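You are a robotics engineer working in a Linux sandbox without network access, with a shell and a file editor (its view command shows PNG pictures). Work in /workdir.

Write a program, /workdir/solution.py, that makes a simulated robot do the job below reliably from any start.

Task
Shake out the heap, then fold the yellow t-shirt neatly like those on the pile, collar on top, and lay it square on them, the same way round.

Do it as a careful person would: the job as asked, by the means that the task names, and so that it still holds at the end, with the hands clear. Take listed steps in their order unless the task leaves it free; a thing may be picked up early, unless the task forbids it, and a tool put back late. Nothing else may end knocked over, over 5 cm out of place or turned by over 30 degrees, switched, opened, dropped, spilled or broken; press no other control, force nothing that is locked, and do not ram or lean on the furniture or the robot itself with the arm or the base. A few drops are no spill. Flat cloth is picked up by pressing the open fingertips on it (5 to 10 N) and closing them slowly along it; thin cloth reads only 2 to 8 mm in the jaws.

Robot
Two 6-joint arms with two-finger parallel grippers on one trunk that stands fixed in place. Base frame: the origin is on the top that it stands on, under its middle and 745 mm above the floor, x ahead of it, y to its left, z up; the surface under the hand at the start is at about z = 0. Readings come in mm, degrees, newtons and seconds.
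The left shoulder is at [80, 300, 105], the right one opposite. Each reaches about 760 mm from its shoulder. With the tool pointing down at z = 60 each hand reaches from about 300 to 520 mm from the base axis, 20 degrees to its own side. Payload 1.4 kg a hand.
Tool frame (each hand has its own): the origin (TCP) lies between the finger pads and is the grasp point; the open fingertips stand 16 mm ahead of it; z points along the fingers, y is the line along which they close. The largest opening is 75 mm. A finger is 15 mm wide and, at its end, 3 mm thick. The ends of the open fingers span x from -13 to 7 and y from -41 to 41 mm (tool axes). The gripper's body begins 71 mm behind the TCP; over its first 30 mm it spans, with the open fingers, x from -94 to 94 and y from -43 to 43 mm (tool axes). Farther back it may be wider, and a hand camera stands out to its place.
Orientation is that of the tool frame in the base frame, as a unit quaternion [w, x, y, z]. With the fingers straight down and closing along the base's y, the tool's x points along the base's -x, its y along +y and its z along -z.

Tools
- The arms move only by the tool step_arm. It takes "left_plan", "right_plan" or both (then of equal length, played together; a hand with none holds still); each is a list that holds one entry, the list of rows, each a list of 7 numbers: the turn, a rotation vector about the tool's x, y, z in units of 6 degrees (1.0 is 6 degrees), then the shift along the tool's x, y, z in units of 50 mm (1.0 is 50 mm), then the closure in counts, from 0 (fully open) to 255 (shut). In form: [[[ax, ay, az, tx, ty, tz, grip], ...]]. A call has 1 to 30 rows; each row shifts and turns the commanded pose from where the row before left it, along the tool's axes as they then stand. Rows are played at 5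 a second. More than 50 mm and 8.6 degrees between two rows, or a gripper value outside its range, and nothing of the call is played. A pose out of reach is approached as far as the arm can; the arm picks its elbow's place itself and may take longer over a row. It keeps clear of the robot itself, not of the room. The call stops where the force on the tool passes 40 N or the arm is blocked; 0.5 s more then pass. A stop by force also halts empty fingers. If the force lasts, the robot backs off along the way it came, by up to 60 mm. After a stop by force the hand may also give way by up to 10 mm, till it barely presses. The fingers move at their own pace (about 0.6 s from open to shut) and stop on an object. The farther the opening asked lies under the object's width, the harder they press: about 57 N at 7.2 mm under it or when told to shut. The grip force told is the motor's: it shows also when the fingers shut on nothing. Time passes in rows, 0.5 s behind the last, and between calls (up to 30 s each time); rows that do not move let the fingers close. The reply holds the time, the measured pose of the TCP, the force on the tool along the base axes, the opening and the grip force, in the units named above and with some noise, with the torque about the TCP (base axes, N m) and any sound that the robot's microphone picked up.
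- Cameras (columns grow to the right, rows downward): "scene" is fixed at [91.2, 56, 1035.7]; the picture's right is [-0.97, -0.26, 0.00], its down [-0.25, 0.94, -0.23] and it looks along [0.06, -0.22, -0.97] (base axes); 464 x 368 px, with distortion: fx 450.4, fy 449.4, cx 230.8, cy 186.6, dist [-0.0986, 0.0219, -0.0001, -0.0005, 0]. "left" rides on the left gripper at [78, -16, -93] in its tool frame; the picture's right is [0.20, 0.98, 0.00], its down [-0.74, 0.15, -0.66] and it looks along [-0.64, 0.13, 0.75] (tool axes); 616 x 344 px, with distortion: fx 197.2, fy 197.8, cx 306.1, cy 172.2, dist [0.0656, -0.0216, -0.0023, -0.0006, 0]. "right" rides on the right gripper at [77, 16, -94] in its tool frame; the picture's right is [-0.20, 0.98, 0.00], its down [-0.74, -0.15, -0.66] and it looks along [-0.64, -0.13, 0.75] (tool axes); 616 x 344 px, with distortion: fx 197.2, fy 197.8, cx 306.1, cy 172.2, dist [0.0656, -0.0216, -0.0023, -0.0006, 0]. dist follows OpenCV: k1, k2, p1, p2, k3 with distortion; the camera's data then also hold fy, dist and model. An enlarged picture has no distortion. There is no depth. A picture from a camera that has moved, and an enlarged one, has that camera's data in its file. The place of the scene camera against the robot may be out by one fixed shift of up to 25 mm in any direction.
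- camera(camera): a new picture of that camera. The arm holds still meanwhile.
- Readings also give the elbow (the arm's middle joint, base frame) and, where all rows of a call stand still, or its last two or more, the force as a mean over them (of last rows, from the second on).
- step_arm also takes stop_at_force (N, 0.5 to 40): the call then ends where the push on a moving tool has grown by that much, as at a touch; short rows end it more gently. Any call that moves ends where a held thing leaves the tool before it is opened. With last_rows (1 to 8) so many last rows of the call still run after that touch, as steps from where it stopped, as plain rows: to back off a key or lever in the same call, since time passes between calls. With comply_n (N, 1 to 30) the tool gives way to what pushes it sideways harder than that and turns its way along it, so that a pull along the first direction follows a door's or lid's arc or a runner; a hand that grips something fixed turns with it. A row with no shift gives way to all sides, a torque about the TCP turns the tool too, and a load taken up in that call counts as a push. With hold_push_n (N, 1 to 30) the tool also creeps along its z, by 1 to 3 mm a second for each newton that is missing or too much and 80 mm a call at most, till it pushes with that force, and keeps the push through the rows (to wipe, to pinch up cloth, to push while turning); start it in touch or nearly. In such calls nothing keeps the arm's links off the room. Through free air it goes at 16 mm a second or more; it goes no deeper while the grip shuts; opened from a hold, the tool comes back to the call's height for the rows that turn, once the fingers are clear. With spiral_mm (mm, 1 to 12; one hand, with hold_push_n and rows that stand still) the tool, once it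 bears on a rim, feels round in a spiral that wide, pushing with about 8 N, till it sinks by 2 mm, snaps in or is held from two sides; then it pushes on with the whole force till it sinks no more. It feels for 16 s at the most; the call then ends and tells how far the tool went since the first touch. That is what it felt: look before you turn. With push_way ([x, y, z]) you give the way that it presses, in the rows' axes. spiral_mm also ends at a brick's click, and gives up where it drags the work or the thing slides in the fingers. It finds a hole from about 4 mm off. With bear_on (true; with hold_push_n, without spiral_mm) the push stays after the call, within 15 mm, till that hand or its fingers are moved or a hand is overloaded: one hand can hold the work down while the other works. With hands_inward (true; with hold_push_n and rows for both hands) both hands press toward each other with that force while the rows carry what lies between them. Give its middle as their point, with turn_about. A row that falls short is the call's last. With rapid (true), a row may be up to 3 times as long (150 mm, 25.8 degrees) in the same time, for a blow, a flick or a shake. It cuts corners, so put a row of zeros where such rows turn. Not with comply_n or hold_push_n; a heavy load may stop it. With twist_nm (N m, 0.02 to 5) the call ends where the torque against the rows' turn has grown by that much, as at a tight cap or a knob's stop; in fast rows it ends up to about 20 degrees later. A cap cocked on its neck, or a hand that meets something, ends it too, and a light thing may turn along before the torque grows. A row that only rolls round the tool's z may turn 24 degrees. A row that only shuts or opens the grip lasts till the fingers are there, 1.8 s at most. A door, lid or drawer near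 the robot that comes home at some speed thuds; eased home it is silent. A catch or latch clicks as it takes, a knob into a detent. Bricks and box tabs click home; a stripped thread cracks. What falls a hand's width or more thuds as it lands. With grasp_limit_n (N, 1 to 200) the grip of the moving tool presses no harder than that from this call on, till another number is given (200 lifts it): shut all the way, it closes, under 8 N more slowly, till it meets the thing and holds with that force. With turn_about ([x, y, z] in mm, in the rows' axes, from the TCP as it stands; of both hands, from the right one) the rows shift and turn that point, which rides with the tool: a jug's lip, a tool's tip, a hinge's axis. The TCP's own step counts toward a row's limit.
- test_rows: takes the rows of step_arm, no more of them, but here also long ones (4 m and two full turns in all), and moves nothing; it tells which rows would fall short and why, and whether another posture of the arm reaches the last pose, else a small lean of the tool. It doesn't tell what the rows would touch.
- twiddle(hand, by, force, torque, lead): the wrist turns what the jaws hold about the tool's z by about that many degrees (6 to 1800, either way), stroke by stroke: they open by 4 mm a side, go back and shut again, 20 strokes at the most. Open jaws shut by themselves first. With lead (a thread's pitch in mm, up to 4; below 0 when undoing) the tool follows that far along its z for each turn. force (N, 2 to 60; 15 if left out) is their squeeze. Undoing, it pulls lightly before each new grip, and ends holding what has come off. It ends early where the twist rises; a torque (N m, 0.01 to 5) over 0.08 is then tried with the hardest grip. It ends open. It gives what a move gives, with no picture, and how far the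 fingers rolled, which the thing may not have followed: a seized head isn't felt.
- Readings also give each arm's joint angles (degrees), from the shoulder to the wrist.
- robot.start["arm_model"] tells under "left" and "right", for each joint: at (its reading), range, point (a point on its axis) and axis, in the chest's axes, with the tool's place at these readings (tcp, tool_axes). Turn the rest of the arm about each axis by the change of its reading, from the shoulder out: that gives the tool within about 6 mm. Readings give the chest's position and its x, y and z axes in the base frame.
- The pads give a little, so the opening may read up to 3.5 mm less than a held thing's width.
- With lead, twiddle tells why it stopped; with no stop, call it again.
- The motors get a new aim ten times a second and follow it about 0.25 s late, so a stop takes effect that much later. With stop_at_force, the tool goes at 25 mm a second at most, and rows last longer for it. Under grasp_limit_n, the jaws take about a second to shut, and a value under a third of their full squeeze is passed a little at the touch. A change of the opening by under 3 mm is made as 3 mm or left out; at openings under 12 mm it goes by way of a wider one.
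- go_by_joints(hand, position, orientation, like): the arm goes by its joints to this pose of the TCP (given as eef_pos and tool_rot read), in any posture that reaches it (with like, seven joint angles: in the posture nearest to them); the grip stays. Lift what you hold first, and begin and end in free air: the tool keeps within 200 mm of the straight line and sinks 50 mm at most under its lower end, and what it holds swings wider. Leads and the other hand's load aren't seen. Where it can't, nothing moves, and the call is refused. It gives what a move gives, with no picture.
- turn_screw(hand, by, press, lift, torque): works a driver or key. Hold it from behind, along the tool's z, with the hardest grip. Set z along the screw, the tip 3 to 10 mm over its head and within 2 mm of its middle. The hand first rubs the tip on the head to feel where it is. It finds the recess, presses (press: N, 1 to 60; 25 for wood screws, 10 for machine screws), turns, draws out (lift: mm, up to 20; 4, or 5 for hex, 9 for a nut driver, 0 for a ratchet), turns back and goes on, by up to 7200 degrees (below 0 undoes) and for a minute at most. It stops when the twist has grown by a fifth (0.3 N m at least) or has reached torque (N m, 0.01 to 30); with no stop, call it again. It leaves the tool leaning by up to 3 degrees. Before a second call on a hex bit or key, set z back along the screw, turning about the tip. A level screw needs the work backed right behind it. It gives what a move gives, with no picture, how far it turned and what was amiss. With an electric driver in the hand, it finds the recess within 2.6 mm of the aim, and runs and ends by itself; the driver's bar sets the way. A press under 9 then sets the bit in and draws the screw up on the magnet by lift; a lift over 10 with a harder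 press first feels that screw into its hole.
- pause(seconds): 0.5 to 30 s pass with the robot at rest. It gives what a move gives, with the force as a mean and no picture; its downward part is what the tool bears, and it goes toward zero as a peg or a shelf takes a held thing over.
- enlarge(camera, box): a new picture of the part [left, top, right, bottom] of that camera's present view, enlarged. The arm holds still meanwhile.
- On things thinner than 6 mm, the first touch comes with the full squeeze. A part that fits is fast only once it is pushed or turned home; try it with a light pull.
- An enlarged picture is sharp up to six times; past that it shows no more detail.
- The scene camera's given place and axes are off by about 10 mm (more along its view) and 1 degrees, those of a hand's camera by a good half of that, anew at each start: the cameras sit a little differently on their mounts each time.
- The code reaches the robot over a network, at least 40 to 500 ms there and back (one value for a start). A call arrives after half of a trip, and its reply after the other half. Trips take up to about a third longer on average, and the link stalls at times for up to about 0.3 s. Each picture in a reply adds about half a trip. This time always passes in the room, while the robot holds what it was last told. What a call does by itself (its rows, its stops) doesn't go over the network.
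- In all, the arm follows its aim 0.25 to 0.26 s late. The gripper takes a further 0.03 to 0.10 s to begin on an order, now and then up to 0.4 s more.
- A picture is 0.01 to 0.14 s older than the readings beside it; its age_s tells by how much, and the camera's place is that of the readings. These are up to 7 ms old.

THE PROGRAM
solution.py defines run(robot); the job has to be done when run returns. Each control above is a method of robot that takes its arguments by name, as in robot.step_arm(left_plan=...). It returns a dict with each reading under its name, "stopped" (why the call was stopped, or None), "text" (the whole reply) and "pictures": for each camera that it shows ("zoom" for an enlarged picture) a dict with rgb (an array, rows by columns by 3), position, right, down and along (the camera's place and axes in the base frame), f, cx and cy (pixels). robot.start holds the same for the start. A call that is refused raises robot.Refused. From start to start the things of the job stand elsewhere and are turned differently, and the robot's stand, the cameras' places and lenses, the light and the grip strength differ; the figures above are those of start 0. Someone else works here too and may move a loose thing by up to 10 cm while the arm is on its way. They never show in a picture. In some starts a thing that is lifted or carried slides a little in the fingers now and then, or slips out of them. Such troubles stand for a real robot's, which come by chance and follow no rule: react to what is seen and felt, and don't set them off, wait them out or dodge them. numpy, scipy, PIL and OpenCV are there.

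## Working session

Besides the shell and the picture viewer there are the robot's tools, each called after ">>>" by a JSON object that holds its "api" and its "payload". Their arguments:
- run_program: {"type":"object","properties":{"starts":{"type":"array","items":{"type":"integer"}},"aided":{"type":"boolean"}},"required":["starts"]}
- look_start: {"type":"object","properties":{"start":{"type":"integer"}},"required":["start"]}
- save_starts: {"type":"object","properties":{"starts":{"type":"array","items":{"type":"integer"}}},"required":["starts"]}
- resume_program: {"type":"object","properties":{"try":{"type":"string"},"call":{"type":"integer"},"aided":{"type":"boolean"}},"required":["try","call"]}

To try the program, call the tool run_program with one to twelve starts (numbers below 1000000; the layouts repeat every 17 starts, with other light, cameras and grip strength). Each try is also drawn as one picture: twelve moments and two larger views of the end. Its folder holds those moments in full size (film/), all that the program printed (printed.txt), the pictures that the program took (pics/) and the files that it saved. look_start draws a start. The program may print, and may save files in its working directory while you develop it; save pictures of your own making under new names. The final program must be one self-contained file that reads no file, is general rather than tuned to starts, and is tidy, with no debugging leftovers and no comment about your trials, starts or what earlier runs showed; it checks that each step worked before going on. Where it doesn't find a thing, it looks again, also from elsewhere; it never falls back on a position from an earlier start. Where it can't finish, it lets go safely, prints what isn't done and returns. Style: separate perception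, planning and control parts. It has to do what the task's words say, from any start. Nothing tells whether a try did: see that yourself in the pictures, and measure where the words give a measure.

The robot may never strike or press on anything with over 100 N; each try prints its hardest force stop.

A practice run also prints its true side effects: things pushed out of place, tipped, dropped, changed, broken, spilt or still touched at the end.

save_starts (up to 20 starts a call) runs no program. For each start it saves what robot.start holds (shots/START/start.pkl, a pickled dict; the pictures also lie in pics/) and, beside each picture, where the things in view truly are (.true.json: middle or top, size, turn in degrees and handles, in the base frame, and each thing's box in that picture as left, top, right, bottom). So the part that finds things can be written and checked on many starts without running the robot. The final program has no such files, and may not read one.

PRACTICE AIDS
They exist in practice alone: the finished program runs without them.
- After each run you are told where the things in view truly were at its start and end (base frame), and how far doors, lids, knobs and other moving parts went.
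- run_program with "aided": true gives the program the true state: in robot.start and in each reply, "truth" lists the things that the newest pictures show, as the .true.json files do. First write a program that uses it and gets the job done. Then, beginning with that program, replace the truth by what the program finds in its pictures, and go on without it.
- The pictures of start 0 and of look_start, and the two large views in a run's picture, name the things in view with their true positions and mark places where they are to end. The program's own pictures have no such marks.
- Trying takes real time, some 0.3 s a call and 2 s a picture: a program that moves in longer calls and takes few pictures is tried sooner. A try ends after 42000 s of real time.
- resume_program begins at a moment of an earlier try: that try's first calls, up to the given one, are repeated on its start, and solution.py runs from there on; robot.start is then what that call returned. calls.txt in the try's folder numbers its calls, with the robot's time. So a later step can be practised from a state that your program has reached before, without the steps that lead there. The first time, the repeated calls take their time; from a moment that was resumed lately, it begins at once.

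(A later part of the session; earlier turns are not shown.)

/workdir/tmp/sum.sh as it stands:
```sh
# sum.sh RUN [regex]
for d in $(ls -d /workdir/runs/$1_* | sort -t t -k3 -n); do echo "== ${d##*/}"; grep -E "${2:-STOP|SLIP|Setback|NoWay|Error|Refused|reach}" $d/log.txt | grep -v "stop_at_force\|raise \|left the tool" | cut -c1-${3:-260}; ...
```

>>> {"api": "run_program", "payload": {"starts": [221,222,223,226,229,232,224,225,227,228,230,231], "aided": true}}

```text
start 221: the program ran to its end; ended at 439 s after 350 calls; force stops 0; side effects: none; picture: runs/044_start221/film.png
truly, at the start (base frame, mm): yellow t-shirt middle [237.0, -42.0, 28.0], its own corners (two of the hem, then the upper outer ends) [[299.0, -62.0, 2.0], [273.0, 26.0, 2.0], [243.0, 54.0, 1.0], [279.0, -126.0, 1.0]], the middle of its top edge [137.0, -19.0, 2.0], 21% lying open; folded pink t-shirt middle [345.0, -627.0, 39.0], turned 105.0 degrees; folded green t-shirt middle [335.0, -640.0, 18.0], turned 102.0 degrees; shirt board middle [341.0, -633.0, 4.0], turned 103.0 degrees
truly, at the end (base frame, mm): yellow t-shirt middle [372.0, -614.0, 66.0], its own corners (two of the hem, then the upper outer ends) [[289.0, -644.0, 54.0], [292.0, -586.0, 54.0], [344.0, -649.0, 79.0], [341.0, -612.0, 64.0]], the middle of its top edge [256.0, -629.0, 51.0], 27% lying open; folded pink t-shirt middle [357.0, -622.0, 39.0], turned 103.0 degrees; folded green t-shirt middle [347.0, -635.0, 18.0], turned 100.0 degrees; shirt board middle [353.0, -629.0, 4.0], turned 101.0 degrees

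start 222: the program ran to its end; ended at 474 s after 330 calls; force stops 0; side effects: none; picture: runs/044_start222/film.png
truly, at the start (base frame, mm): yellow t-shirt middle [217.0, -106.0, 28.0], its own corners (two of the hem, then the upper outer ends) [[277.0, -133.0, 2.0], [261.0, -42.0, 2.0], [234.0, -11.0, 1.0], [250.0, -194.0, 1.0]], the middle of its top edge [121.0, -72.0, 2.0], 21% lying open; folded pink t-shirt middle [385.0, -597.0, 39.0], turned 109.0 degrees; folded green t-shirt middle [376.0, -607.0, 18.0], turned 106.0 degrees; shirt board middle [382.0, -603.0, 4.0], turned 108.0 degrees
truly, at the end (base frame, mm): yellow t-shirt middle [415.0, -577.0, 65.0], its own corners (two of the hem, then the upper outer ends) [[340.0, -609.0, 51.0], [331.0, -559.0, 56.0], [385.0, -622.0, 59.0], [386.0, -555.0, 78.0]], the middle of its top edge [283.0, -588.0, 51.0], 27% lying open; folded pink t-shirt middle [396.0, -589.0, 39.0], turned 109.0 degrees; folded green t-shirt middle [387.0, -599.0, 18.0], turned 106.0 degrees; shirt board middle [392.0, -596.0, 4.0], turned 108.0 degrees

start 223: the program ran to its end; ended at 480 s after 335 calls; force stops 0; side effects: none; picture: runs/044_start223/film.png
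truly, at the start (base frame, mm): yellow t-shirt middle [227.0, -41.0, 28.0], its own corners (two of the hem, then the upper outer ends) [[288.0, -63.0, 2.0], [266.0, 26.0, 2.0], [237.0, 55.0, 1.0], [265.0, -126.0, 1.0]], the middle of its top edge [128.0, -13.0, 2.0], 21% lying open; folded pink t-shirt middle [316.0, -535.0, 39.0], turned 67.0 degrees; folded green t-shirt middle [307.0, -540.0, 18.0], turned 65.0 degrees; shirt board middle [310.0, -538.0, 4.0], turned 66.0 degrees
truly, at the end (base frame, mm): yellow t-shirt middle [325.0, -542.0, 68.0], its own corners (two of the hem, then the upper outer ends) [[239.0, -529.0, 54.0], [281.0, -482.0, 51.0], [265.0, -535.0, 71.0], [292.0, -506.0, 73.0]], the middle of its top edge [228.0, -484.0, 51.0], 25% lying open; folded pink t-shirt middle [300.0, -530.0, 39.0], turned 67.0 degrees; folded green t-shirt middle [291.0, -535.0, 18.0], turned 64.0 degrees; shirt board middle [293.0, -533.0, 4.0], turned 65.0 degrees

start 226: the program ran to its end; ended at 590 s after 355 calls; force stops 0; side effects: none; picture: runs/044_start226/film.png
truly, at the start (base frame, mm): yellow t-shirt middle [187.0, 80.0, 28.0], its own corners (two of the hem, then the upper outer ends) [[245.0, 50.0, 2.0], [234.0, 142.0, 2.0], [209.0, 174.0, 1.0], [214.0, -9.0, 1.0]], the middle of its top edge [93.0, 120.0, 2.0], 21% lying open; folded pink t-shirt middle [309.0, -489.0, 39.0], turned 89.0 degrees; folded green t-shirt middle [299.0, -491.0, 18.0], turned 86.0 degrees; shirt board middle [303.0, -493.0, 4.0], turned 88.0 degrees
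truly, at the end (base frame, mm): yellow t-shirt middle [332.0, -483.0, 66.0], its own corners (two of the hem, then the upper outer ends) [[239.0, -510.0, 55.0], [268.0, -392.0, 43.0], [262.0, -523.0, 74.0], [314.0, -460.0, 67.0]], the middle of its top edge [223.0, -466.0, 51.0], 26% lying open; folded pink t-shirt middle [317.0, -491.0, 39.0], turned 86.0 degrees; folded green t-shirt middle [307.0, -492.0, 18.0], turned 84.0 degrees; shirt board middle [311.0, -497.0, 4.0], turned 85.0 degrees

start 229: the program ran to its end; ended at 421 s after 318 calls; force stops 0; side effects: none; picture: runs/044_start229/film.png
truly, at the start (base frame, mm): yellow t-shirt middle [252.0, 7.0, 28.0], its own corners (two of the hem, then the upper outer ends) [[316.0, -9.0, 2.0], [284.0, 78.0, 2.0], [253.0, 104.0, 1.0], [299.0, -74.0, 1.0]], the middle of its top edge [151.0, 25.0, 2.0], 21% lying open; folded pink t-shirt middle [380.0, -575.0, 39.0], turned 116.0 degrees; folded green t-shirt middle [373.0, -581.0, 18.0], turned 113.0 degrees; shirt board middle [377.0, -582.0, 4.0], turned 114.0 degrees
truly, at the end (base frame, mm): yellow t-shirt middle [431.0, -557.0, 66.0], its own corners (two of the hem, then the upper outer ends) [[365.0, -612.0, 58.0], [327.0, -568.0, 51.0], [411.0, -590.0, 78.0], [386.0, -541.0, 69.0]], the middle of its top edge [344.0, -607.0, 53.0], 24% lying open; folded pink t-shirt middle [414.0, -562.0, 39.0], turned 116.0 degrees; folded green t-shirt middle [407.0, -568.0, 18.0], turned 113.0 degrees; shirt board middle [411.0, -569.0, 4.0], turned 114.0 degrees

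start 232: the program ran to its end; ended at 555 s after 381 calls; force stops 1, the hardest at 40 N; side effects: none; picture: runs/044_start232/film.png
truly, at the start (base frame, mm): yellow t-shirt middle [179.0, -80.0, 28.0], its own corners (two of the hem, then the upper outer ends) [[244.0, -88.0, 2.0], [202.0, -7.0, 2.0], [168.0, 15.0, 1.0], [236.0, -155.0, 1.0]], the middle of its top edge [77.0, -76.0, 2.0], 20% lying open; folded pink t-shirt middle [346.0, -551.0, 39.0], turned 90.0 degrees; folded green t-shirt middle [336.0, -553.0, 18.0], turned 87.0 degrees; shirt board middle [340.0, -555.0, 4.0], turned 88.0 degrees
truly, at the end (base frame, mm): yellow t-shirt middle [365.0, -546.0, 66.0], its own corners (two of the hem, then the upper outer ends) [[300.0, -547.0, 59.0], [280.0, -507.0, 55.0], [319.0, -584.0, 80.0], [334.0, -495.0, 71.0]], the middle of its top edge [249.0, -533.0, 51.0], 26% lying open; folded pink t-shirt middle [351.0, -551.0, 39.0], turned 92.0 degrees; folded green t-shirt middle [340.0, -556.0, 18.0], turned 89.0 degrees; shirt board middle [345.0, -557.0, 4.0], turned 91.0 degrees

start 224: the program ran to its end; ended at 433 s after 338 calls; force stops 0; side effects: none; picture: runs/044_start224/film.png
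truly, at the start (base frame, mm): yellow t-shirt middle [270.0, 39.0, 28.0], its own corners (two of the hem, then the upper outer ends) [[205.0, 37.0, 2.0], [259.0, -38.0, 2.0], [296.0, -54.0, 1.0], [203.0, 104.0, 1.0]], the middle of its top edge [372.0, 50.0, 2.0], 20% lying open; folded pink t-shirt middle [94.0, 536.0, 39.0], turned -92.0 degrees; folded green t-shirt middle [104.0, 537.0, 18.0], turned -95.0 degrees; shirt board middle [100.0, 540.0, 4.0], turned -93.0 degrees
truly, at the end (base frame, mm): yellow t-shirt middle [60.0, 538.0, 66.0], its own corners (two of the hem, then the upper outer ends) [[152.0, 619.0, 65.0], [127.0, 512.0, 59.0], [103.0, 593.0, 71.0], [66.0, 497.0, 64.0]], the middle of its top edge [158.0, 525.0, 51.0], 26% lying open

start 225: the program ran to its end; ended at 485 s after 365 calls; force stops 0; side effects: none; picture: runs/044_start225/film.png
truly, at the start (base frame, mm): yellow t-shirt middle [233.0, 14.0, 28.0], its own corners (two of the hem, then the upper outer ends) [[169.0, 4.0, 2.0], [231.0, -64.0, 2.0], [270.0, -76.0, 1.0], [159.0, 70.0, 1.0]], the middle of its top edge [333.0, 36.0, 2.0], 21% lying open; folded pink t-shirt middle [76.0, 579.0, 39.0], turned -92.0 degrees; folded green t-shirt middle [86.0, 580.0, 18.0], turned -95.0 degrees; shirt board middle [81.0, 583.0, 4.0], turned -93.0 degrees
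truly, at the end (base frame, mm): yellow t-shirt middle [48.0, 584.0, 64.0], its own corners (two of the hem, then the upper outer ends) [[151.0, 655.0, 57.0], [128.0, 527.0, 56.0], [98.0, 645.0, 66.0], [102.0, 534.0, 76.0]], the middle of its top edge [149.0, 576.0, 51.0], 27% lying open

start 227: the program ran to its end; ended at 476 s after 299 calls; force stops 0; side effects: shirt pile was pushed out of place; shirt board was pushed out of place; picture: runs/044_start227/film.png
truly, at the start (base frame, mm): yellow t-shirt middle [320.0, 35.0, 28.0], its own corners (two of the hem, then the upper outer ends) [[264.0, 70.0, 2.0], [267.0, -22.0, 2.0], [288.0, -57.0, 1.0], [301.0, 126.0, 1.0]], the middle of its top edge [410.0, -14.0, 2.0], 20% lying open; folded pink t-shirt middle [183.0, 564.0, 39.0], turned -59.0 degrees; folded green t-shirt middle [188.0, 569.0, 18.0], turned -61.0 degrees; shirt board middle [185.0, 571.0, 4.0], turned -60.0 degrees
truly, at the end (base frame, mm): yellow t-shirt middle [263.0, 375.0, 63.0], its own corners (two of the hem, then the upper outer ends) [[279.0, 495.0, 49.0], [339.0, 398.0, 63.0], [266.0, 427.0, 59.0], [325.0, 424.0, 59.0]], the middle of its top edge [330.0, 450.0, 46.0], 26% lying open; shirt board middle [378.0, 219.0, 4.0], turned -70.0 degrees; folded pink t-shirt middle [271.0, 380.0, 36.0], turned -42.0 degrees; folded green t-shirt middle [273.0, 382.0, 14.0], turned -43.0 degrees

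start 228: the program ran to its end; ended at 480 s after 365 calls; force stops 0; side effects: none; picture: runs/044_start228/film.png
truly, at the start (base frame, mm): yellow t-shirt middle [325.0, 90.0, 28.0], its own corners (two of the hem, then the upper outer ends) [[260.0, 91.0, 2.0], [309.0, 14.0, 2.0], [346.0, -5.0, 1.0], [262.0, 158.0, 1.0]], the middle of its top edge [427.0, 94.0, 2.0], 21% lying open; folded green t-shirt middle [181.0, 672.0, 18.0], turned -72.0 degrees; shirt board middle [175.0, 670.0, 4.0], turned -70.0 degrees
truly, at the end (base frame, mm): yellow t-shirt middle [156.0, 668.0, 65.0], its own corners (two of the hem, then the upper outer ends) [[222.0, 754.0, 51.0], [255.0, 638.0, 57.0], [196.0, 721.0, 64.0], [228.0, 652.0, 67.0]], the middle of its top edge [251.0, 717.0, 51.0], 27% lying open

start 230: the program ran to its end; ended at 639 s after 390 calls; force stops 0; side effects: none; picture: runs/044_start230/film.png
truly, at the start (base frame, mm): yellow t-shirt middle [258.0, 33.0, 28.0], its own corners (two of the hem, then the upper outer ends) [[205.0, 72.0, 2.0], [202.0, -20.0, 2.0], [222.0, -56.0, 1.0], [245.0, 126.0, 1.0]], the middle of its top edge [345.0, -20.0, 2.0], 21% lying open
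truly, at the end (base frame, mm): yellow t-shirt middle [23.0, 589.0, 68.0], its own corners (two of the hem, then the upper outer ends) [[116.0, 582.0, 58.0], [94.0, 534.0, 64.0], [54.0, 624.0, 70.0], [71.0, 528.0, 83.0]], the middle of its top edge [124.0, 565.0, 51.0], 24% lying open

start 231: the program ran to its end; ended at 590 s after 404 calls; force stops 0; side effects: none; picture: runs/044_start231/film.png
truly, at the start (base frame, mm): yellow t-shirt middle [233.0, 32.0, 28.0], its own corners (two of the hem, then the upper outer ends) [[170.0, 49.0, 2.0], [199.0, -38.0, 2.0], [230.0, -65.0, 1.0], [188.0, 114.0, 1.0]], the middle of its top edge [333.0, 12.0, 2.0], 20% lying open; folded pink t-shirt middle [96.0, 604.0, 39.0], turned -92.0 degrees; folded green t-shirt middle [106.0, 605.0, 18.0], turned -94.0 degrees; shirt board middle [101.0, 608.0, 4.0], turned -93.0 degrees
truly, at the end (base frame, mm): yellow t-shirt middle [83.0, 599.0, 66.0], its own corners (two of the hem, then the upper outer ends) [[183.0, 684.0, 57.0], [153.0, 504.0, 62.0], [138.0, 622.0, 63.0], [152.0, 561.0, 65.0]], the middle of its top edge [181.0, 584.0, 51.0], 26% lying open
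```

```bash
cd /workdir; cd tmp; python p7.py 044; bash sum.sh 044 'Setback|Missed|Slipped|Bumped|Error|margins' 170
```

```text
044 221 R fold  11 collar   1 right  15 left  -3 size [241. 201.]
044 222 R fold  14 collar  16 right  20 left  -4 size [259. 206.]
044 223 R fold  16 collar -20 right   3 left  -4 size [225. 188.]
044 226 R fold  10 collar  -3 right  25 left   3 size [236. 217.]
044 229 R fold  -2 collar -17 right  -8 left   5 size [210. 186.]
044 232 R fold   2 collar  -2 right  23 left   2 size [229. 214.]
044 224 L fold   3 collar  -7 right  -5 left  12 size [226. 196.]
044 225 L fold   1 collar  -9 right   0 left  21 size [220. 211.]
044 227 L fold   3 collar  -4 right  -8 left  16 size [228. 197.]
044 228 L fold   5 collar  -6 right  -5 left  22 size [228. 206.]
044 230 L fold   4 collar -13 right -17 left  -0 size [220. 172.]
044 231 L fold  -0 collar  -5 right  12 left   8 size [224. 209.]
== 044_start221
# margins [10.1 13.5 -6.4 -9.5] [300.5   9. ] [('t-s', 390.0, -230.0, 91.0), ('pin', 374.0, -236.0, 95.0), ('gre', 362.0, -244.0, 93.0), ('oar', 369.0, -242.0, 94.0)]
== 044_start222
# margins [11.9 18.9 -4.7 -6.8] [295.9  -6.2] [('t-s', 402.0, -240.0, 89.0), ('pin', 381.0, -247.0, 98.0), ('gre', 369.0, -258.0, 95.0), ('oar', 376.0, -253.0, 97.0)]
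== 044_start223
# margins [ 14.   -0.6 -26.4  -6.3] [287.9  10.7] [('t-s', 379.0, -269.0, 98.0), ('pin', 351.0, -266.0, 86.0), ('gre', 340.0, -266.0, 84.0), ('oar', 345.0, -271.0, 85.0)]
== 044_start224
# margins [  2.7  -6.5 -12.1   7.3] [319.1  -7. ] [('t-s', 391.0, 133.0, 91.0), ('pin', 406.0, 134.0, -77.0), ('gre', 415.0, 147.0, -80.0), ('oar', 409.0, 140.0, -78.0)]
== 044_start225
# margins [  0.1  -1.8 -14.1  11.1] [308.6   2.5] [('t-s', 385.0, 161.0, 84.0), ('pin', 397.0, 157.0, -74.0), ('gre', 406.0, 170.0, -77.0), ('oar', 400.0, 164.0, -76.0)]
== 044_start226
# margins [  6.9  22.8 -11.7 -10. ] [282.7  -4.2] [('t-s', 407.0, -231.0, 91.0), ('pin', 393.0, -242.0, 92.0), ('gre', 382.0, -248.0, 90.0), ('oar', 388.0, -248.0, 91.0)]
== 044_start227
# margins [  2.  -10.   -7.   11.4] [316.1   5.7] [('t-s', 399.0, 121.0, 95.0), ('gre', 416.0, 135.0, -75.0), ('pin', 408.0, 122.0, -72.0), ('oar', 410.0, 131.0, -73.0)]
== 044_start228
# margins [  4.3  -6.6 -15.3  15.4] [308.2  14.5] [('t-s', 404.0, 109.0, 92.0), ('pin', 417.0, 106.0, -76.0), ('gre', 426.0, 119.0, -79.0), ('oar', 420.0, 113.0, -77.0)]
== 044_start229
# margins [ -1.9 -12.2 -25.6   3.8] [287.    9.6] [('t-s', 398.0, -249.0, 94.0), ('pin', 379.0, -248.0, 102.0), ('gre', 369.0, -261.0, 99.0), ('oar', 375.0, -255.0, 100.0
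== 044_start230
# margins [  3.4 -21.7 -21.2  -1.7] [301.2   3.4] [('t-s', 409.0, 128.0, 94.0), ('pin', 425.0, 127.0, -81.0), ('gre', 435.0, 139.0, -84.0), ('oar', 428.0, 134.0, -83.0)]
== 044_start231
# margins [ -0.7   8.3 -15.8   3. ] [307.4   2.4] [('t-s', 411.0, 108.0, 105.0), ('pin', 415.0, 111.0, -78.0), ('gre', 423.0, 125.0, -81.0), ('oar', 416.0, 118.0, -80.0)]
== 044_start232
# margins [  1.3  17.8 -10.3  -5.6] [304.9   2.4] [('t-s', 404.0, -242.0, 93.0), ('pin', 389.0, -247.0, 92.0), ('gre', 379.0, -252.0, 89.0), ('oar', 384.0, -253.0, 90.0)]
```

View /workdir/tmp/a.png

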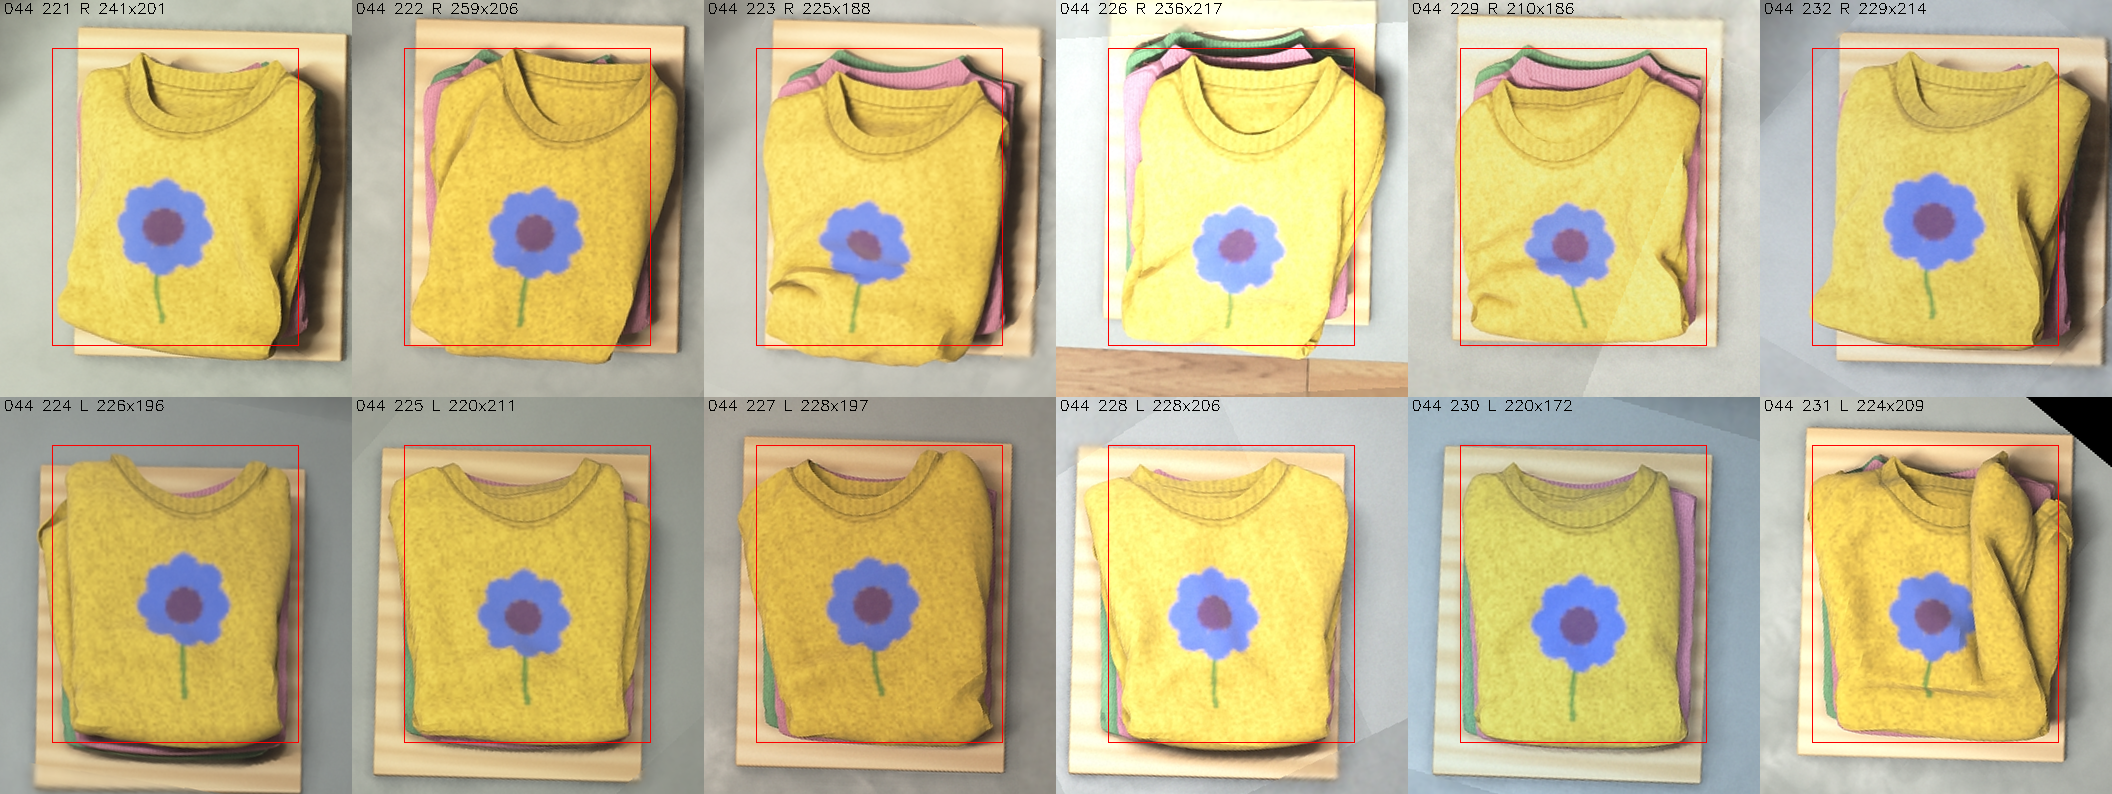

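```bash
cd /workdir/tmp; cat p7.py; python p7.py 042
```

```text
# p7.py RUNS : tops of resumed tries in the pile's frame
from lm import *
sc=1.3; ims=[]
def frame_of(line,shape):
    a,b=shape-shape.mean(0),line-line.mean(0); ang=np.degrees(np.arctan2((a[:,0]*b[:,1]-a[:,1]*b[:,0]).sum(),(a*b).sum())); return Frame(line.mean(0),ang,shape.mean(0))
for run in sys.argv[1].split(','):
  for d in sorted(glob.glob(f'/workdir/runs/{run}_start*'),key=lambda r:(side_of(int(r.split('start')[-1])),int(r.split('start')[-1]))):
    s=int(d.split('start')[-1])
    try: Tp=[m for m in stream(d+'/maps.pkl') if m[0][8:-4]=='top']
    except FileNotFoundError: continue
    for f,_,lines,truth in Tp:
        F=frame_of(lines[1],PILED); t=load(d+'/'+f); U,W=np.meshgrid(np.arange(475,170,-1/sc),np.arange(135,-135,-1/sc),indexing='ij')
        P=(F.place(np.stack([U,W],-1))-MAP_ORIGIN).astype(np.float32); im=cv2.remap(t.rgb[...,::-1].copy(),P[...,1],P[...,0],cv2.INTER_CUBIC)
        px=lambda q:(int((135-q[1])*sc),int((475-q[0])*sc)); cv2.rectangle(im,px((438,94.5)),px((209,-94.5)),(0,0,255),1)
        o=F.local(lines[0]); lo,hi=o.min(0),o.max(0)
        cv2.putText(im,f'{run} {s} {"LR"[side_of(s)<0]} {hi[0]-lo[0]:.0f}x{hi[1]-lo[1]:.0f}',(3,13),0,.5,(0,0,0),1); ims.append(im)
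        print(run,s,'LR'[side_of(s)<0],'fold %3.0f collar %3.0f right %3.0f left %3.0f'%(209-lo[0],hi[0]-438,-lo[1]-94.5,hi[1]-94.5),'size',(hi-lo).round())
n=min(len(ims),6 if len(ims)>10 else 5)
while len(ims)%n: ims.append(ims[0]*0)
cv2.imwrite('a.png',np.vstack([np.hstack(ims[i:i+n]) for i in range(0,len(ims),n)]))
042 204 R fold   5 collar  15 right -26 left   7 size [249. 170.]
042 205 R fold   1 collar   9 right  -3 left   6 size [240. 192.]
042 209 R fold   3 collar  -1 right -15 left  13 size [231. 187.]
042 212 R fold   5 collar  10 right -10 left  14 size [244. 193.]
042 207 L fold  13 collar -10 right   5 left  -3 size [233. 191.]
042 208 L fold   9 collar  -8 right  -1 left  10 size [230. 197.]
042 210 L fold   1 collar   9 right  11 left   7 size [239. 207.]
042 211 L fold  18 collar   4 right   1 left  12 size [250. 203.]
042 213 L fold   6 collar  -2 right  26 left   0 size [233. 216.]
042 218 L fold   6 collar  -7 right  -4 left -10 size [228. 174.]
```

View /workdir/tmp/a.png

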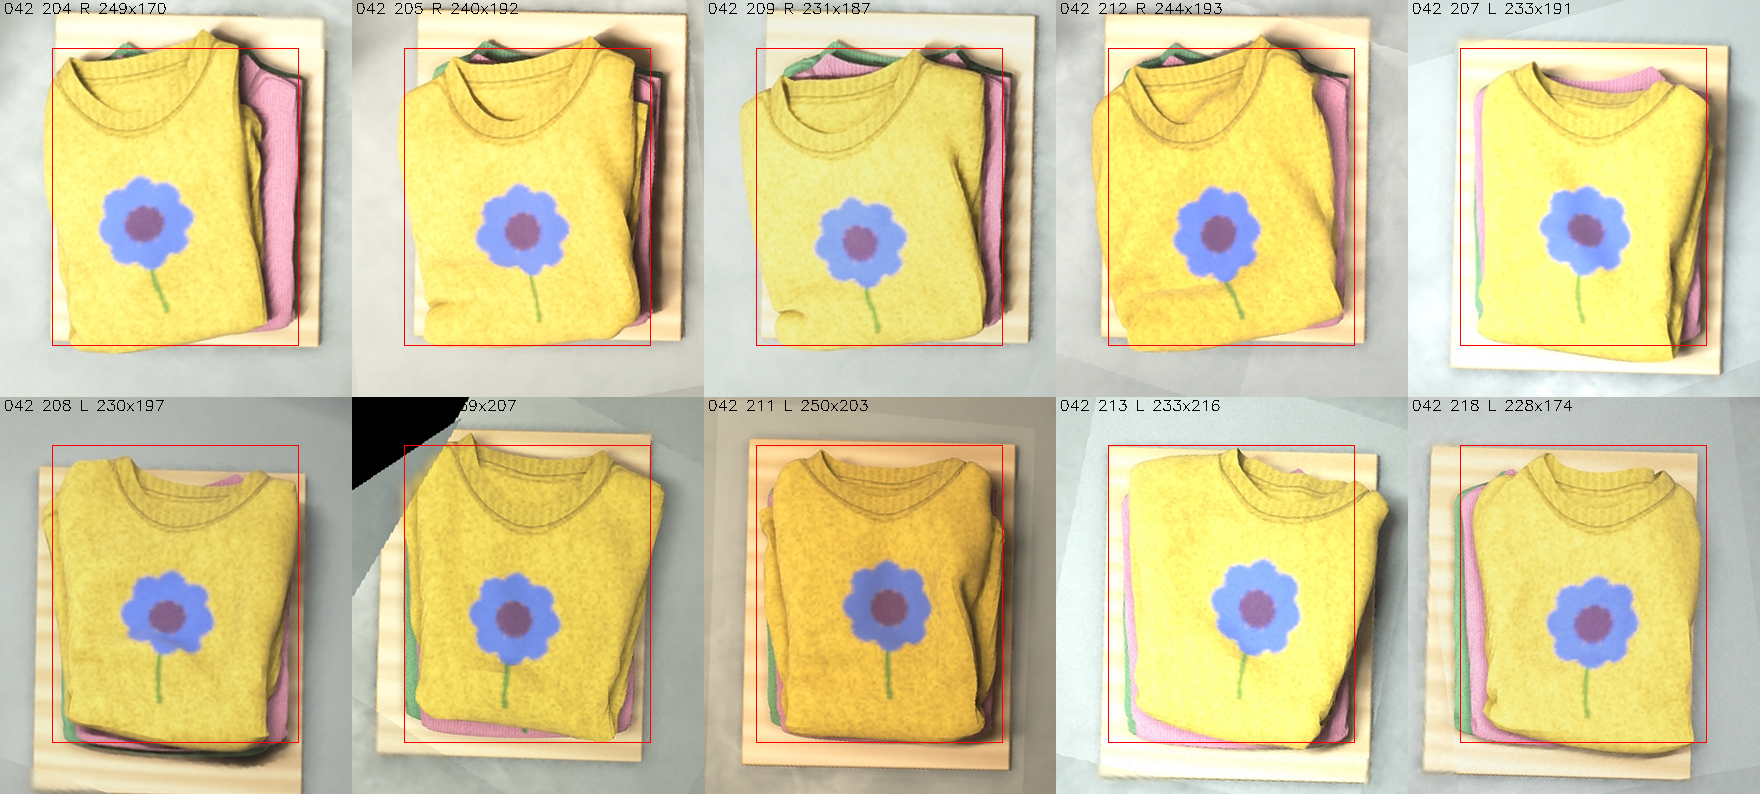

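```bash
cd /workdir/tmp; cat lm.py; cat w6.py; grep -v "^[0-9 ]*step_arm" ../runs/044_start222/log.txt | grep -n "^#" | tail -n 50 | cut -c1-220
```

```text
import sys,glob,time; sys.path.insert(0,'/workdir/src')
from g_shirt import *
from dev import stream
class T(TableMap):
    z=4.0
    def __init__(s): pass
def load(f):
    t=T(); t.rgb=np.zeros(MAP_SHAPE+(3,),np.uint8); t.rgb[120:,420:1380]=cv2.imread(f)[::-1,::-1,::-1]; t.seen=ndimage.binary_closing(t.rgb.max(-1)>0,iterations=2); return t
def each(pat,names=None):
    for d in sorted(glob.glob('/workdir/runs/'+pat),key=lambda r:(r.split('_')[0],int(r.split('start')[-1].split('_')[0]))):
        try: M=stream(d+'/maps.pkl')
        except FileNotFoundError: continue
        for f,marks,lines,truth in M:
            if names and f[8:-4] not in names: continue
            y=[t for t in truth or [] if 'yellow' in t['name']]
            yield d.split('/')[-1]+' '+f[4:-4],load(d+'/'+f),y[0] if y else None
class Sheet:
    def __init__(s,sc=.5,box=(60,640,-380,380)): s.ims=[]; s.sc=sc; s.box=box
    def add(s,rgb,text='',pts=(),pts2=(),box=None):
        x0,x1,y0,y1=[int(v) for v in (box if box is not None else s.box)]; P=400
        im=np.pad(rgb,((P,P),(P,P),(0,0)))[x0+140+P:x1+140+P,y0+900+P:y1+900+P][::-1,::-1,::-1]
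        im=cv2.resize(np.ascontiguousarray(im),None,fx=s.sc,fy=s.sc,interpolation=cv2.INTER_AREA if s.sc<1 else cv2.INTER_CUBIC)
        for q,c,r in ((pts,(0,0,255),1),(pts2,(255,0,0),3)):
            for p in q: cv2.circle(im,(int((y1-p[1]-.5)*s.sc),int((x1-p[0]-.5)*s.sc)),r,c,-1)
        for k,t in enumerate(text.split('\n')): cv2.putText(im,t,(3,14+14*k),0,.45,(0,0,200),1)
        s.ims.append(im)
    def save(s,cols=4,name='a'):
        h=max(i.shape[0] for i in s.ims); w=max(i.shape[1] for i in s.ims); ims=[np.pad(i,((0,h-i.shape[0]),(0,w-i.shape[1]),(0,0))) for i in s.ims]
        while len(ims)%cols: ims.append(ims[0]*0)
        cv2.imwrite(f'/workdir/tmp/{name}.png',np.vstack([np.hstack(ims[i:i+cols]) for i in range(0,len(ims),cols)]))
import json,pickle
def picture(f):
    p={k:(np.array(v) if isinstance(v,list) else v) for k,v in json.load(open(f[:-4]+'.json')).items()}; p['rgb']=cv2.imread(f)[...,::-1]; return p
def side_of(s): return 1 if s%17 in (3,4,6,7,9,10,14,16) else -1
def synth(points,F,flower=False):
    t=T(); t.rgb=np.full(MAP_SHAPE+(3,),150,np.uint8); t.seen=np.ones(MAP_SHAPE,bool)
    cv2.fillPoly(t.rgb,[(F.place(points)-MAP_ORIGIN)[:,::-1].round().astype(np.int32)],(240,200,50))
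    if flower: cv2.circle(t.rgb,tuple(int(v) for v in (F.place(FLOWER)-MAP_ORIGIN)[::-1]),35,(90,110,230),-1)
    return Cloth([t])
np.set_printoptions(precision=1,suppress=True,linewidth=200)
def explain(C,now,paths,every=2):
    from c_reach import joint_angles,tool_axes,linkage,BALL_RADII,JOINT_LIMITS
    n=len(next(iter(paths.values())))
    for k in range(0,n,every):
        o=''; B={}; bad=False
        for h in SIDE:
            p=paths[h][k] if h in paths else now[h]; a,room=joint_angles(h,p[:3],tool_axes(p)); B[h]=linkage(h,a)[2]; d=np.degrees(a); m=np.minimum(d-JOINT_LIMITS[0],JOINT_LIMITS[1]-d)
            cl=C.clearance(h,B[h]); bad|=min(m.min(),room,cl)<0
            o+=f" {p.round().astype(int).tolist()} j{m.argmin()+1}:{m.min():.0f} rm{room:.0f} cl{cl:.0f} |"
        G=np.linalg.norm(B['left'][:,None]-B['right'],axis=-1)-BALL_RADII[:,None]-BALL_RADII
        if bad or G.min()<23 or k==0 or k>=n-every: print(k,o,round(G.min()),[int(v) for v in np.unravel_index(G.argmin(),G.shape)])
# true neck: its move in the world from stage to stage, and where the fitted frame has it (should be 423,0)
from lm import *
for run in sys.argv[1].split(','):
  for d in sorted(glob.glob(f'/workdir/runs/{run}_start*'),key=lambda d:side_of(int(d.split('start')[1].split('_')[0]))):
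    s=int(d.split('start')[1].split('_')[0]); L=[l for l in open(d+'/log.txt').read().split('\n') if l.startswith('# located')]
    M=[m for m in stream(d+'/maps.pkl') if m[0][8:-4] in('cuff','hem','flank','side','tuck','half','sidehang','rehang','over')]; o=[]; p=None
    if len(L)!=len(M): print(s,'?',len(L),len(M)); continue
    for l,m in zip(L,M):
        name=m[0][8:-4]; F=Frame(np.array(l[l.index('[')+1:l.index(']')].split(),float),float(l.split(']')[1].split()[0])); y=[t for t in m[3] if 'yellow' in t['name']]
        if not y: continue
        N=np.array(y[0]['neck'][:2])
        if name in('hem','sidehang','rehang','cuff'): o=['%s x%.0f %.0f,%.0f'%(name[:4],N[0],*F.local(N))]; F0=F
        else: o.append('%s mv %.0f,%.0f in %.0f,%.0f hd%+.0f'%(name,*turned(N-p,-F0.heading),*F.local(N),F.heading-F0.heading))
        p=N
        if name=='half': break
    print(run,s,' | '.join(o))
129:# mid right -0.2 7.4 short 7.6 [2.5 1.5 9.2] 26.4
130:# pinched left Scoop 38 lag 2.8 gap 2.6 [ 0.2  2.8 -5.2]
131:# pinched right Scoop 38 lag 5.8 gap 3.1 [-1.6  7.7  3. ]
134:# corrected 1.0 {'left': array([-0.4, -2.8]), 'right': array([-2.5, -7.4])}
138:# opened [38, 38] [2.6, 2.9]
146:# located side [135.7 -10. ] -1.7 0.83 65549.0
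148:# take {'left': array([ 168.1,   43.3,   15.8, -109.7,   -0.8,  -37.9]), 'right': array([180.3, -79.5,  16.4, 106.3,   3.6,  30.2])} {'left': array([527.7,  40. ,  31.8, -73.7,  13.5, -46.1]), 'right': array([508.6, 
149:# mid left 2.3 15.2 short 12.9 [-4.1 10.1 17. ] 29.5
150:# mid right 0.0 20.9 short 20.9 [-5.2 -6.3 18.5] 29.7
151:# mid left 2.3 14.9 short 12.6 [-3.6 10.6 19.3] 29.5
152:# mid right 0.0 25.5 short 17.1 [-10.   -7.4  18.3] 29.9
153:# mid left 2.3 14.9 short 12.6 [-3.7  8.9 19.5] 29.5
154:# mid right 0.0 19.2 short 4.0 [-3.5 -2.5  4.1] 29.7
155:# pinched left Scoop 45 lag -0.5 gap 2.9 [-0.9 -4.1  4.7]
156:# pinched right Scoop 45 lag -3.8 gap 3.1 [3.1 3.1 5.5]
159:# corrected 1.0 {'left': array([ 0.8, -4.1]), 'right': array([-2.9,  3.3])}
163:# opened [48, 48] [2.6, 3.1]
169:# located half [133.7 -23.1] 1.1 0.89 34873.0
170:# packet [221.6 181.5]
172:# pile [ 386.8 -597.1] -161.3 0.92 35021.0 [290.1  -0.5] [('t-s', 444.0, -25.0, 50.0), ('pin', 385.0, -597.0, 109.0), ('gre', 376.0, -607.0, 106.0), ('oar', 382.0, -603.0, 108.0)]
173:# goal [ 365.  -242.6] -176.71512090869004
174:# over pile [ 385.9 -595.7   59.1] [ 2.4 -2.9  0.1]
175:# on pile [ 391.8 -598.5   40.7] [ 0.   0.1 11.4]
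180:# pile [ 380.9 -245.8] -171.0 0.98 36174.0 [288.3   1.6] [('t-s', 444.0, -25.0, 50.0), ('pin', 381.0, -247.0, 98.0), ('gre', 369.0, -258.0, 95.0), ('oar', 376.0, -253.0, 97.0)]
182:# take {'left': array([383.7,  58. ,  15.3, -97.9,   8.9, -41.6]), 'right': array([385.2, -84.5,  16.3, 100.1,  12.2,  14.4])} {'right': array([ 461.1, -313.7,   84.5,   65. ,   13.5,   29. ]), 'left': array([ 456.4,
183:# mid right -0.3 7.3 short 7.5 [-5.6 -2.4 15.6] 30.1
184:# mid left -1.3 14.7 short 16.0 [-8.8 11.7 21.4] 28.2
185:# mid right -0.3 7.2 short 7.5 [-7.1 -1.3 15.5] 30.4
186:# mid left -1.3 9.6 short 4.5 [-1.7  3.7  9.8] 28.6
187:# pinched right Scoop 48 lag -6.2 gap 7.0 [5.8 3.  0. ]
188:# pinched left Scoop 48 lag -6.2 gap 5.1 [ 5.2 -8.3  2.7]
191:# corrected 1.0 {'right': array([-5.9,  2.7]), 'left': array([-4.7, -8.6])}
195:# opened [48, 48] [6.4, 4.8]
203:# margins [11.9 18.9 -4.7 -6.8] [295.9  -6.2] [('t-s', 402.0, -240.0, 89.0), ('pin', 381.0, -247.0, 98.0), ('gre', 369.0, -258.0, 95.0), ('oar', 376.0, -253.0, 97.0)]
210:# down [ 369.4 -102.9   -2.2] [0.4 0.  4.6]
211:# part 0.3 [ 376.3 -130.9   -0.9] [1.5 1.3 0.6]
212:# part 0.3 [ 373.1 -170.4   -0.2] [ 2.1  2.9 -0.1]
213:# part 0.3 [ 367.7 -214.4   -0.7] [ 2.2  2.8 -0.5]
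214:# part 0.3 [ 362.7 -258.9    0.8] [1.8 2.6 1.9]
215:# part 0.3 [ 356.5 -318.1    0.3] [ 2.1  1.5 -0.5]
216:# pushed [ 356.5 -318.1    0.3] [ 357.8 -321.1    0. ] [ 18.4   6.7 -19.3] [ 19.1   6.9 -19.8] [ 2.1  1.5 -0.5]
220:# back [ 379.9 -421.4] -161 -> [ 386.  -416.4] -161 0.86 [('t-s', 406.0, -408.0, 89.0), ('pin', 387.0, -419.0, 109.0), ('gre', 378.0, -429.0, 107.0), ('oar', 384.0, -426.0, 108.0)]
221:# down [ 379.1 -265.9   -3.7] [-0.2  0.2  4. ]
222:# part -1.2 [ 387.1 -294.3   -0.6] [ 2.7  1.3 -0.4]
223:# part -1.2 [ 387.8 -334.8   -2.2] [ 1.3  2.7 -0.6]
224:# part -1.2 [ 386.7 -378.1   -1.7] [ 2.2  2.2 -0.2]
225:# part -1.2 [ 384.9 -424.6   -1.9] [0.  1.2 0.6]
226:# part -1.2 [ 382.7 -482.7    0.1] [-4.   1.8  0.2]
227:# pushed [ 382.7 -482.7    0.1] [ 384.9 -486.9    0. ] [ 18.7   6.5 -19.1] [ 19.2   6.9 -19.8] [-4.   1.8  0.2]
231:# back [ 378.8 -597.1] -161 -> [ 400.1 -584.5] -161 0.87 [('t-s', 415.0, -577.0, 89.0), ('pin', 396.0, -589.0, 109.0), ('gre', 387.0, -599.0, 106.0), ('oar', 392.0, -596.0, 108.0)]
```

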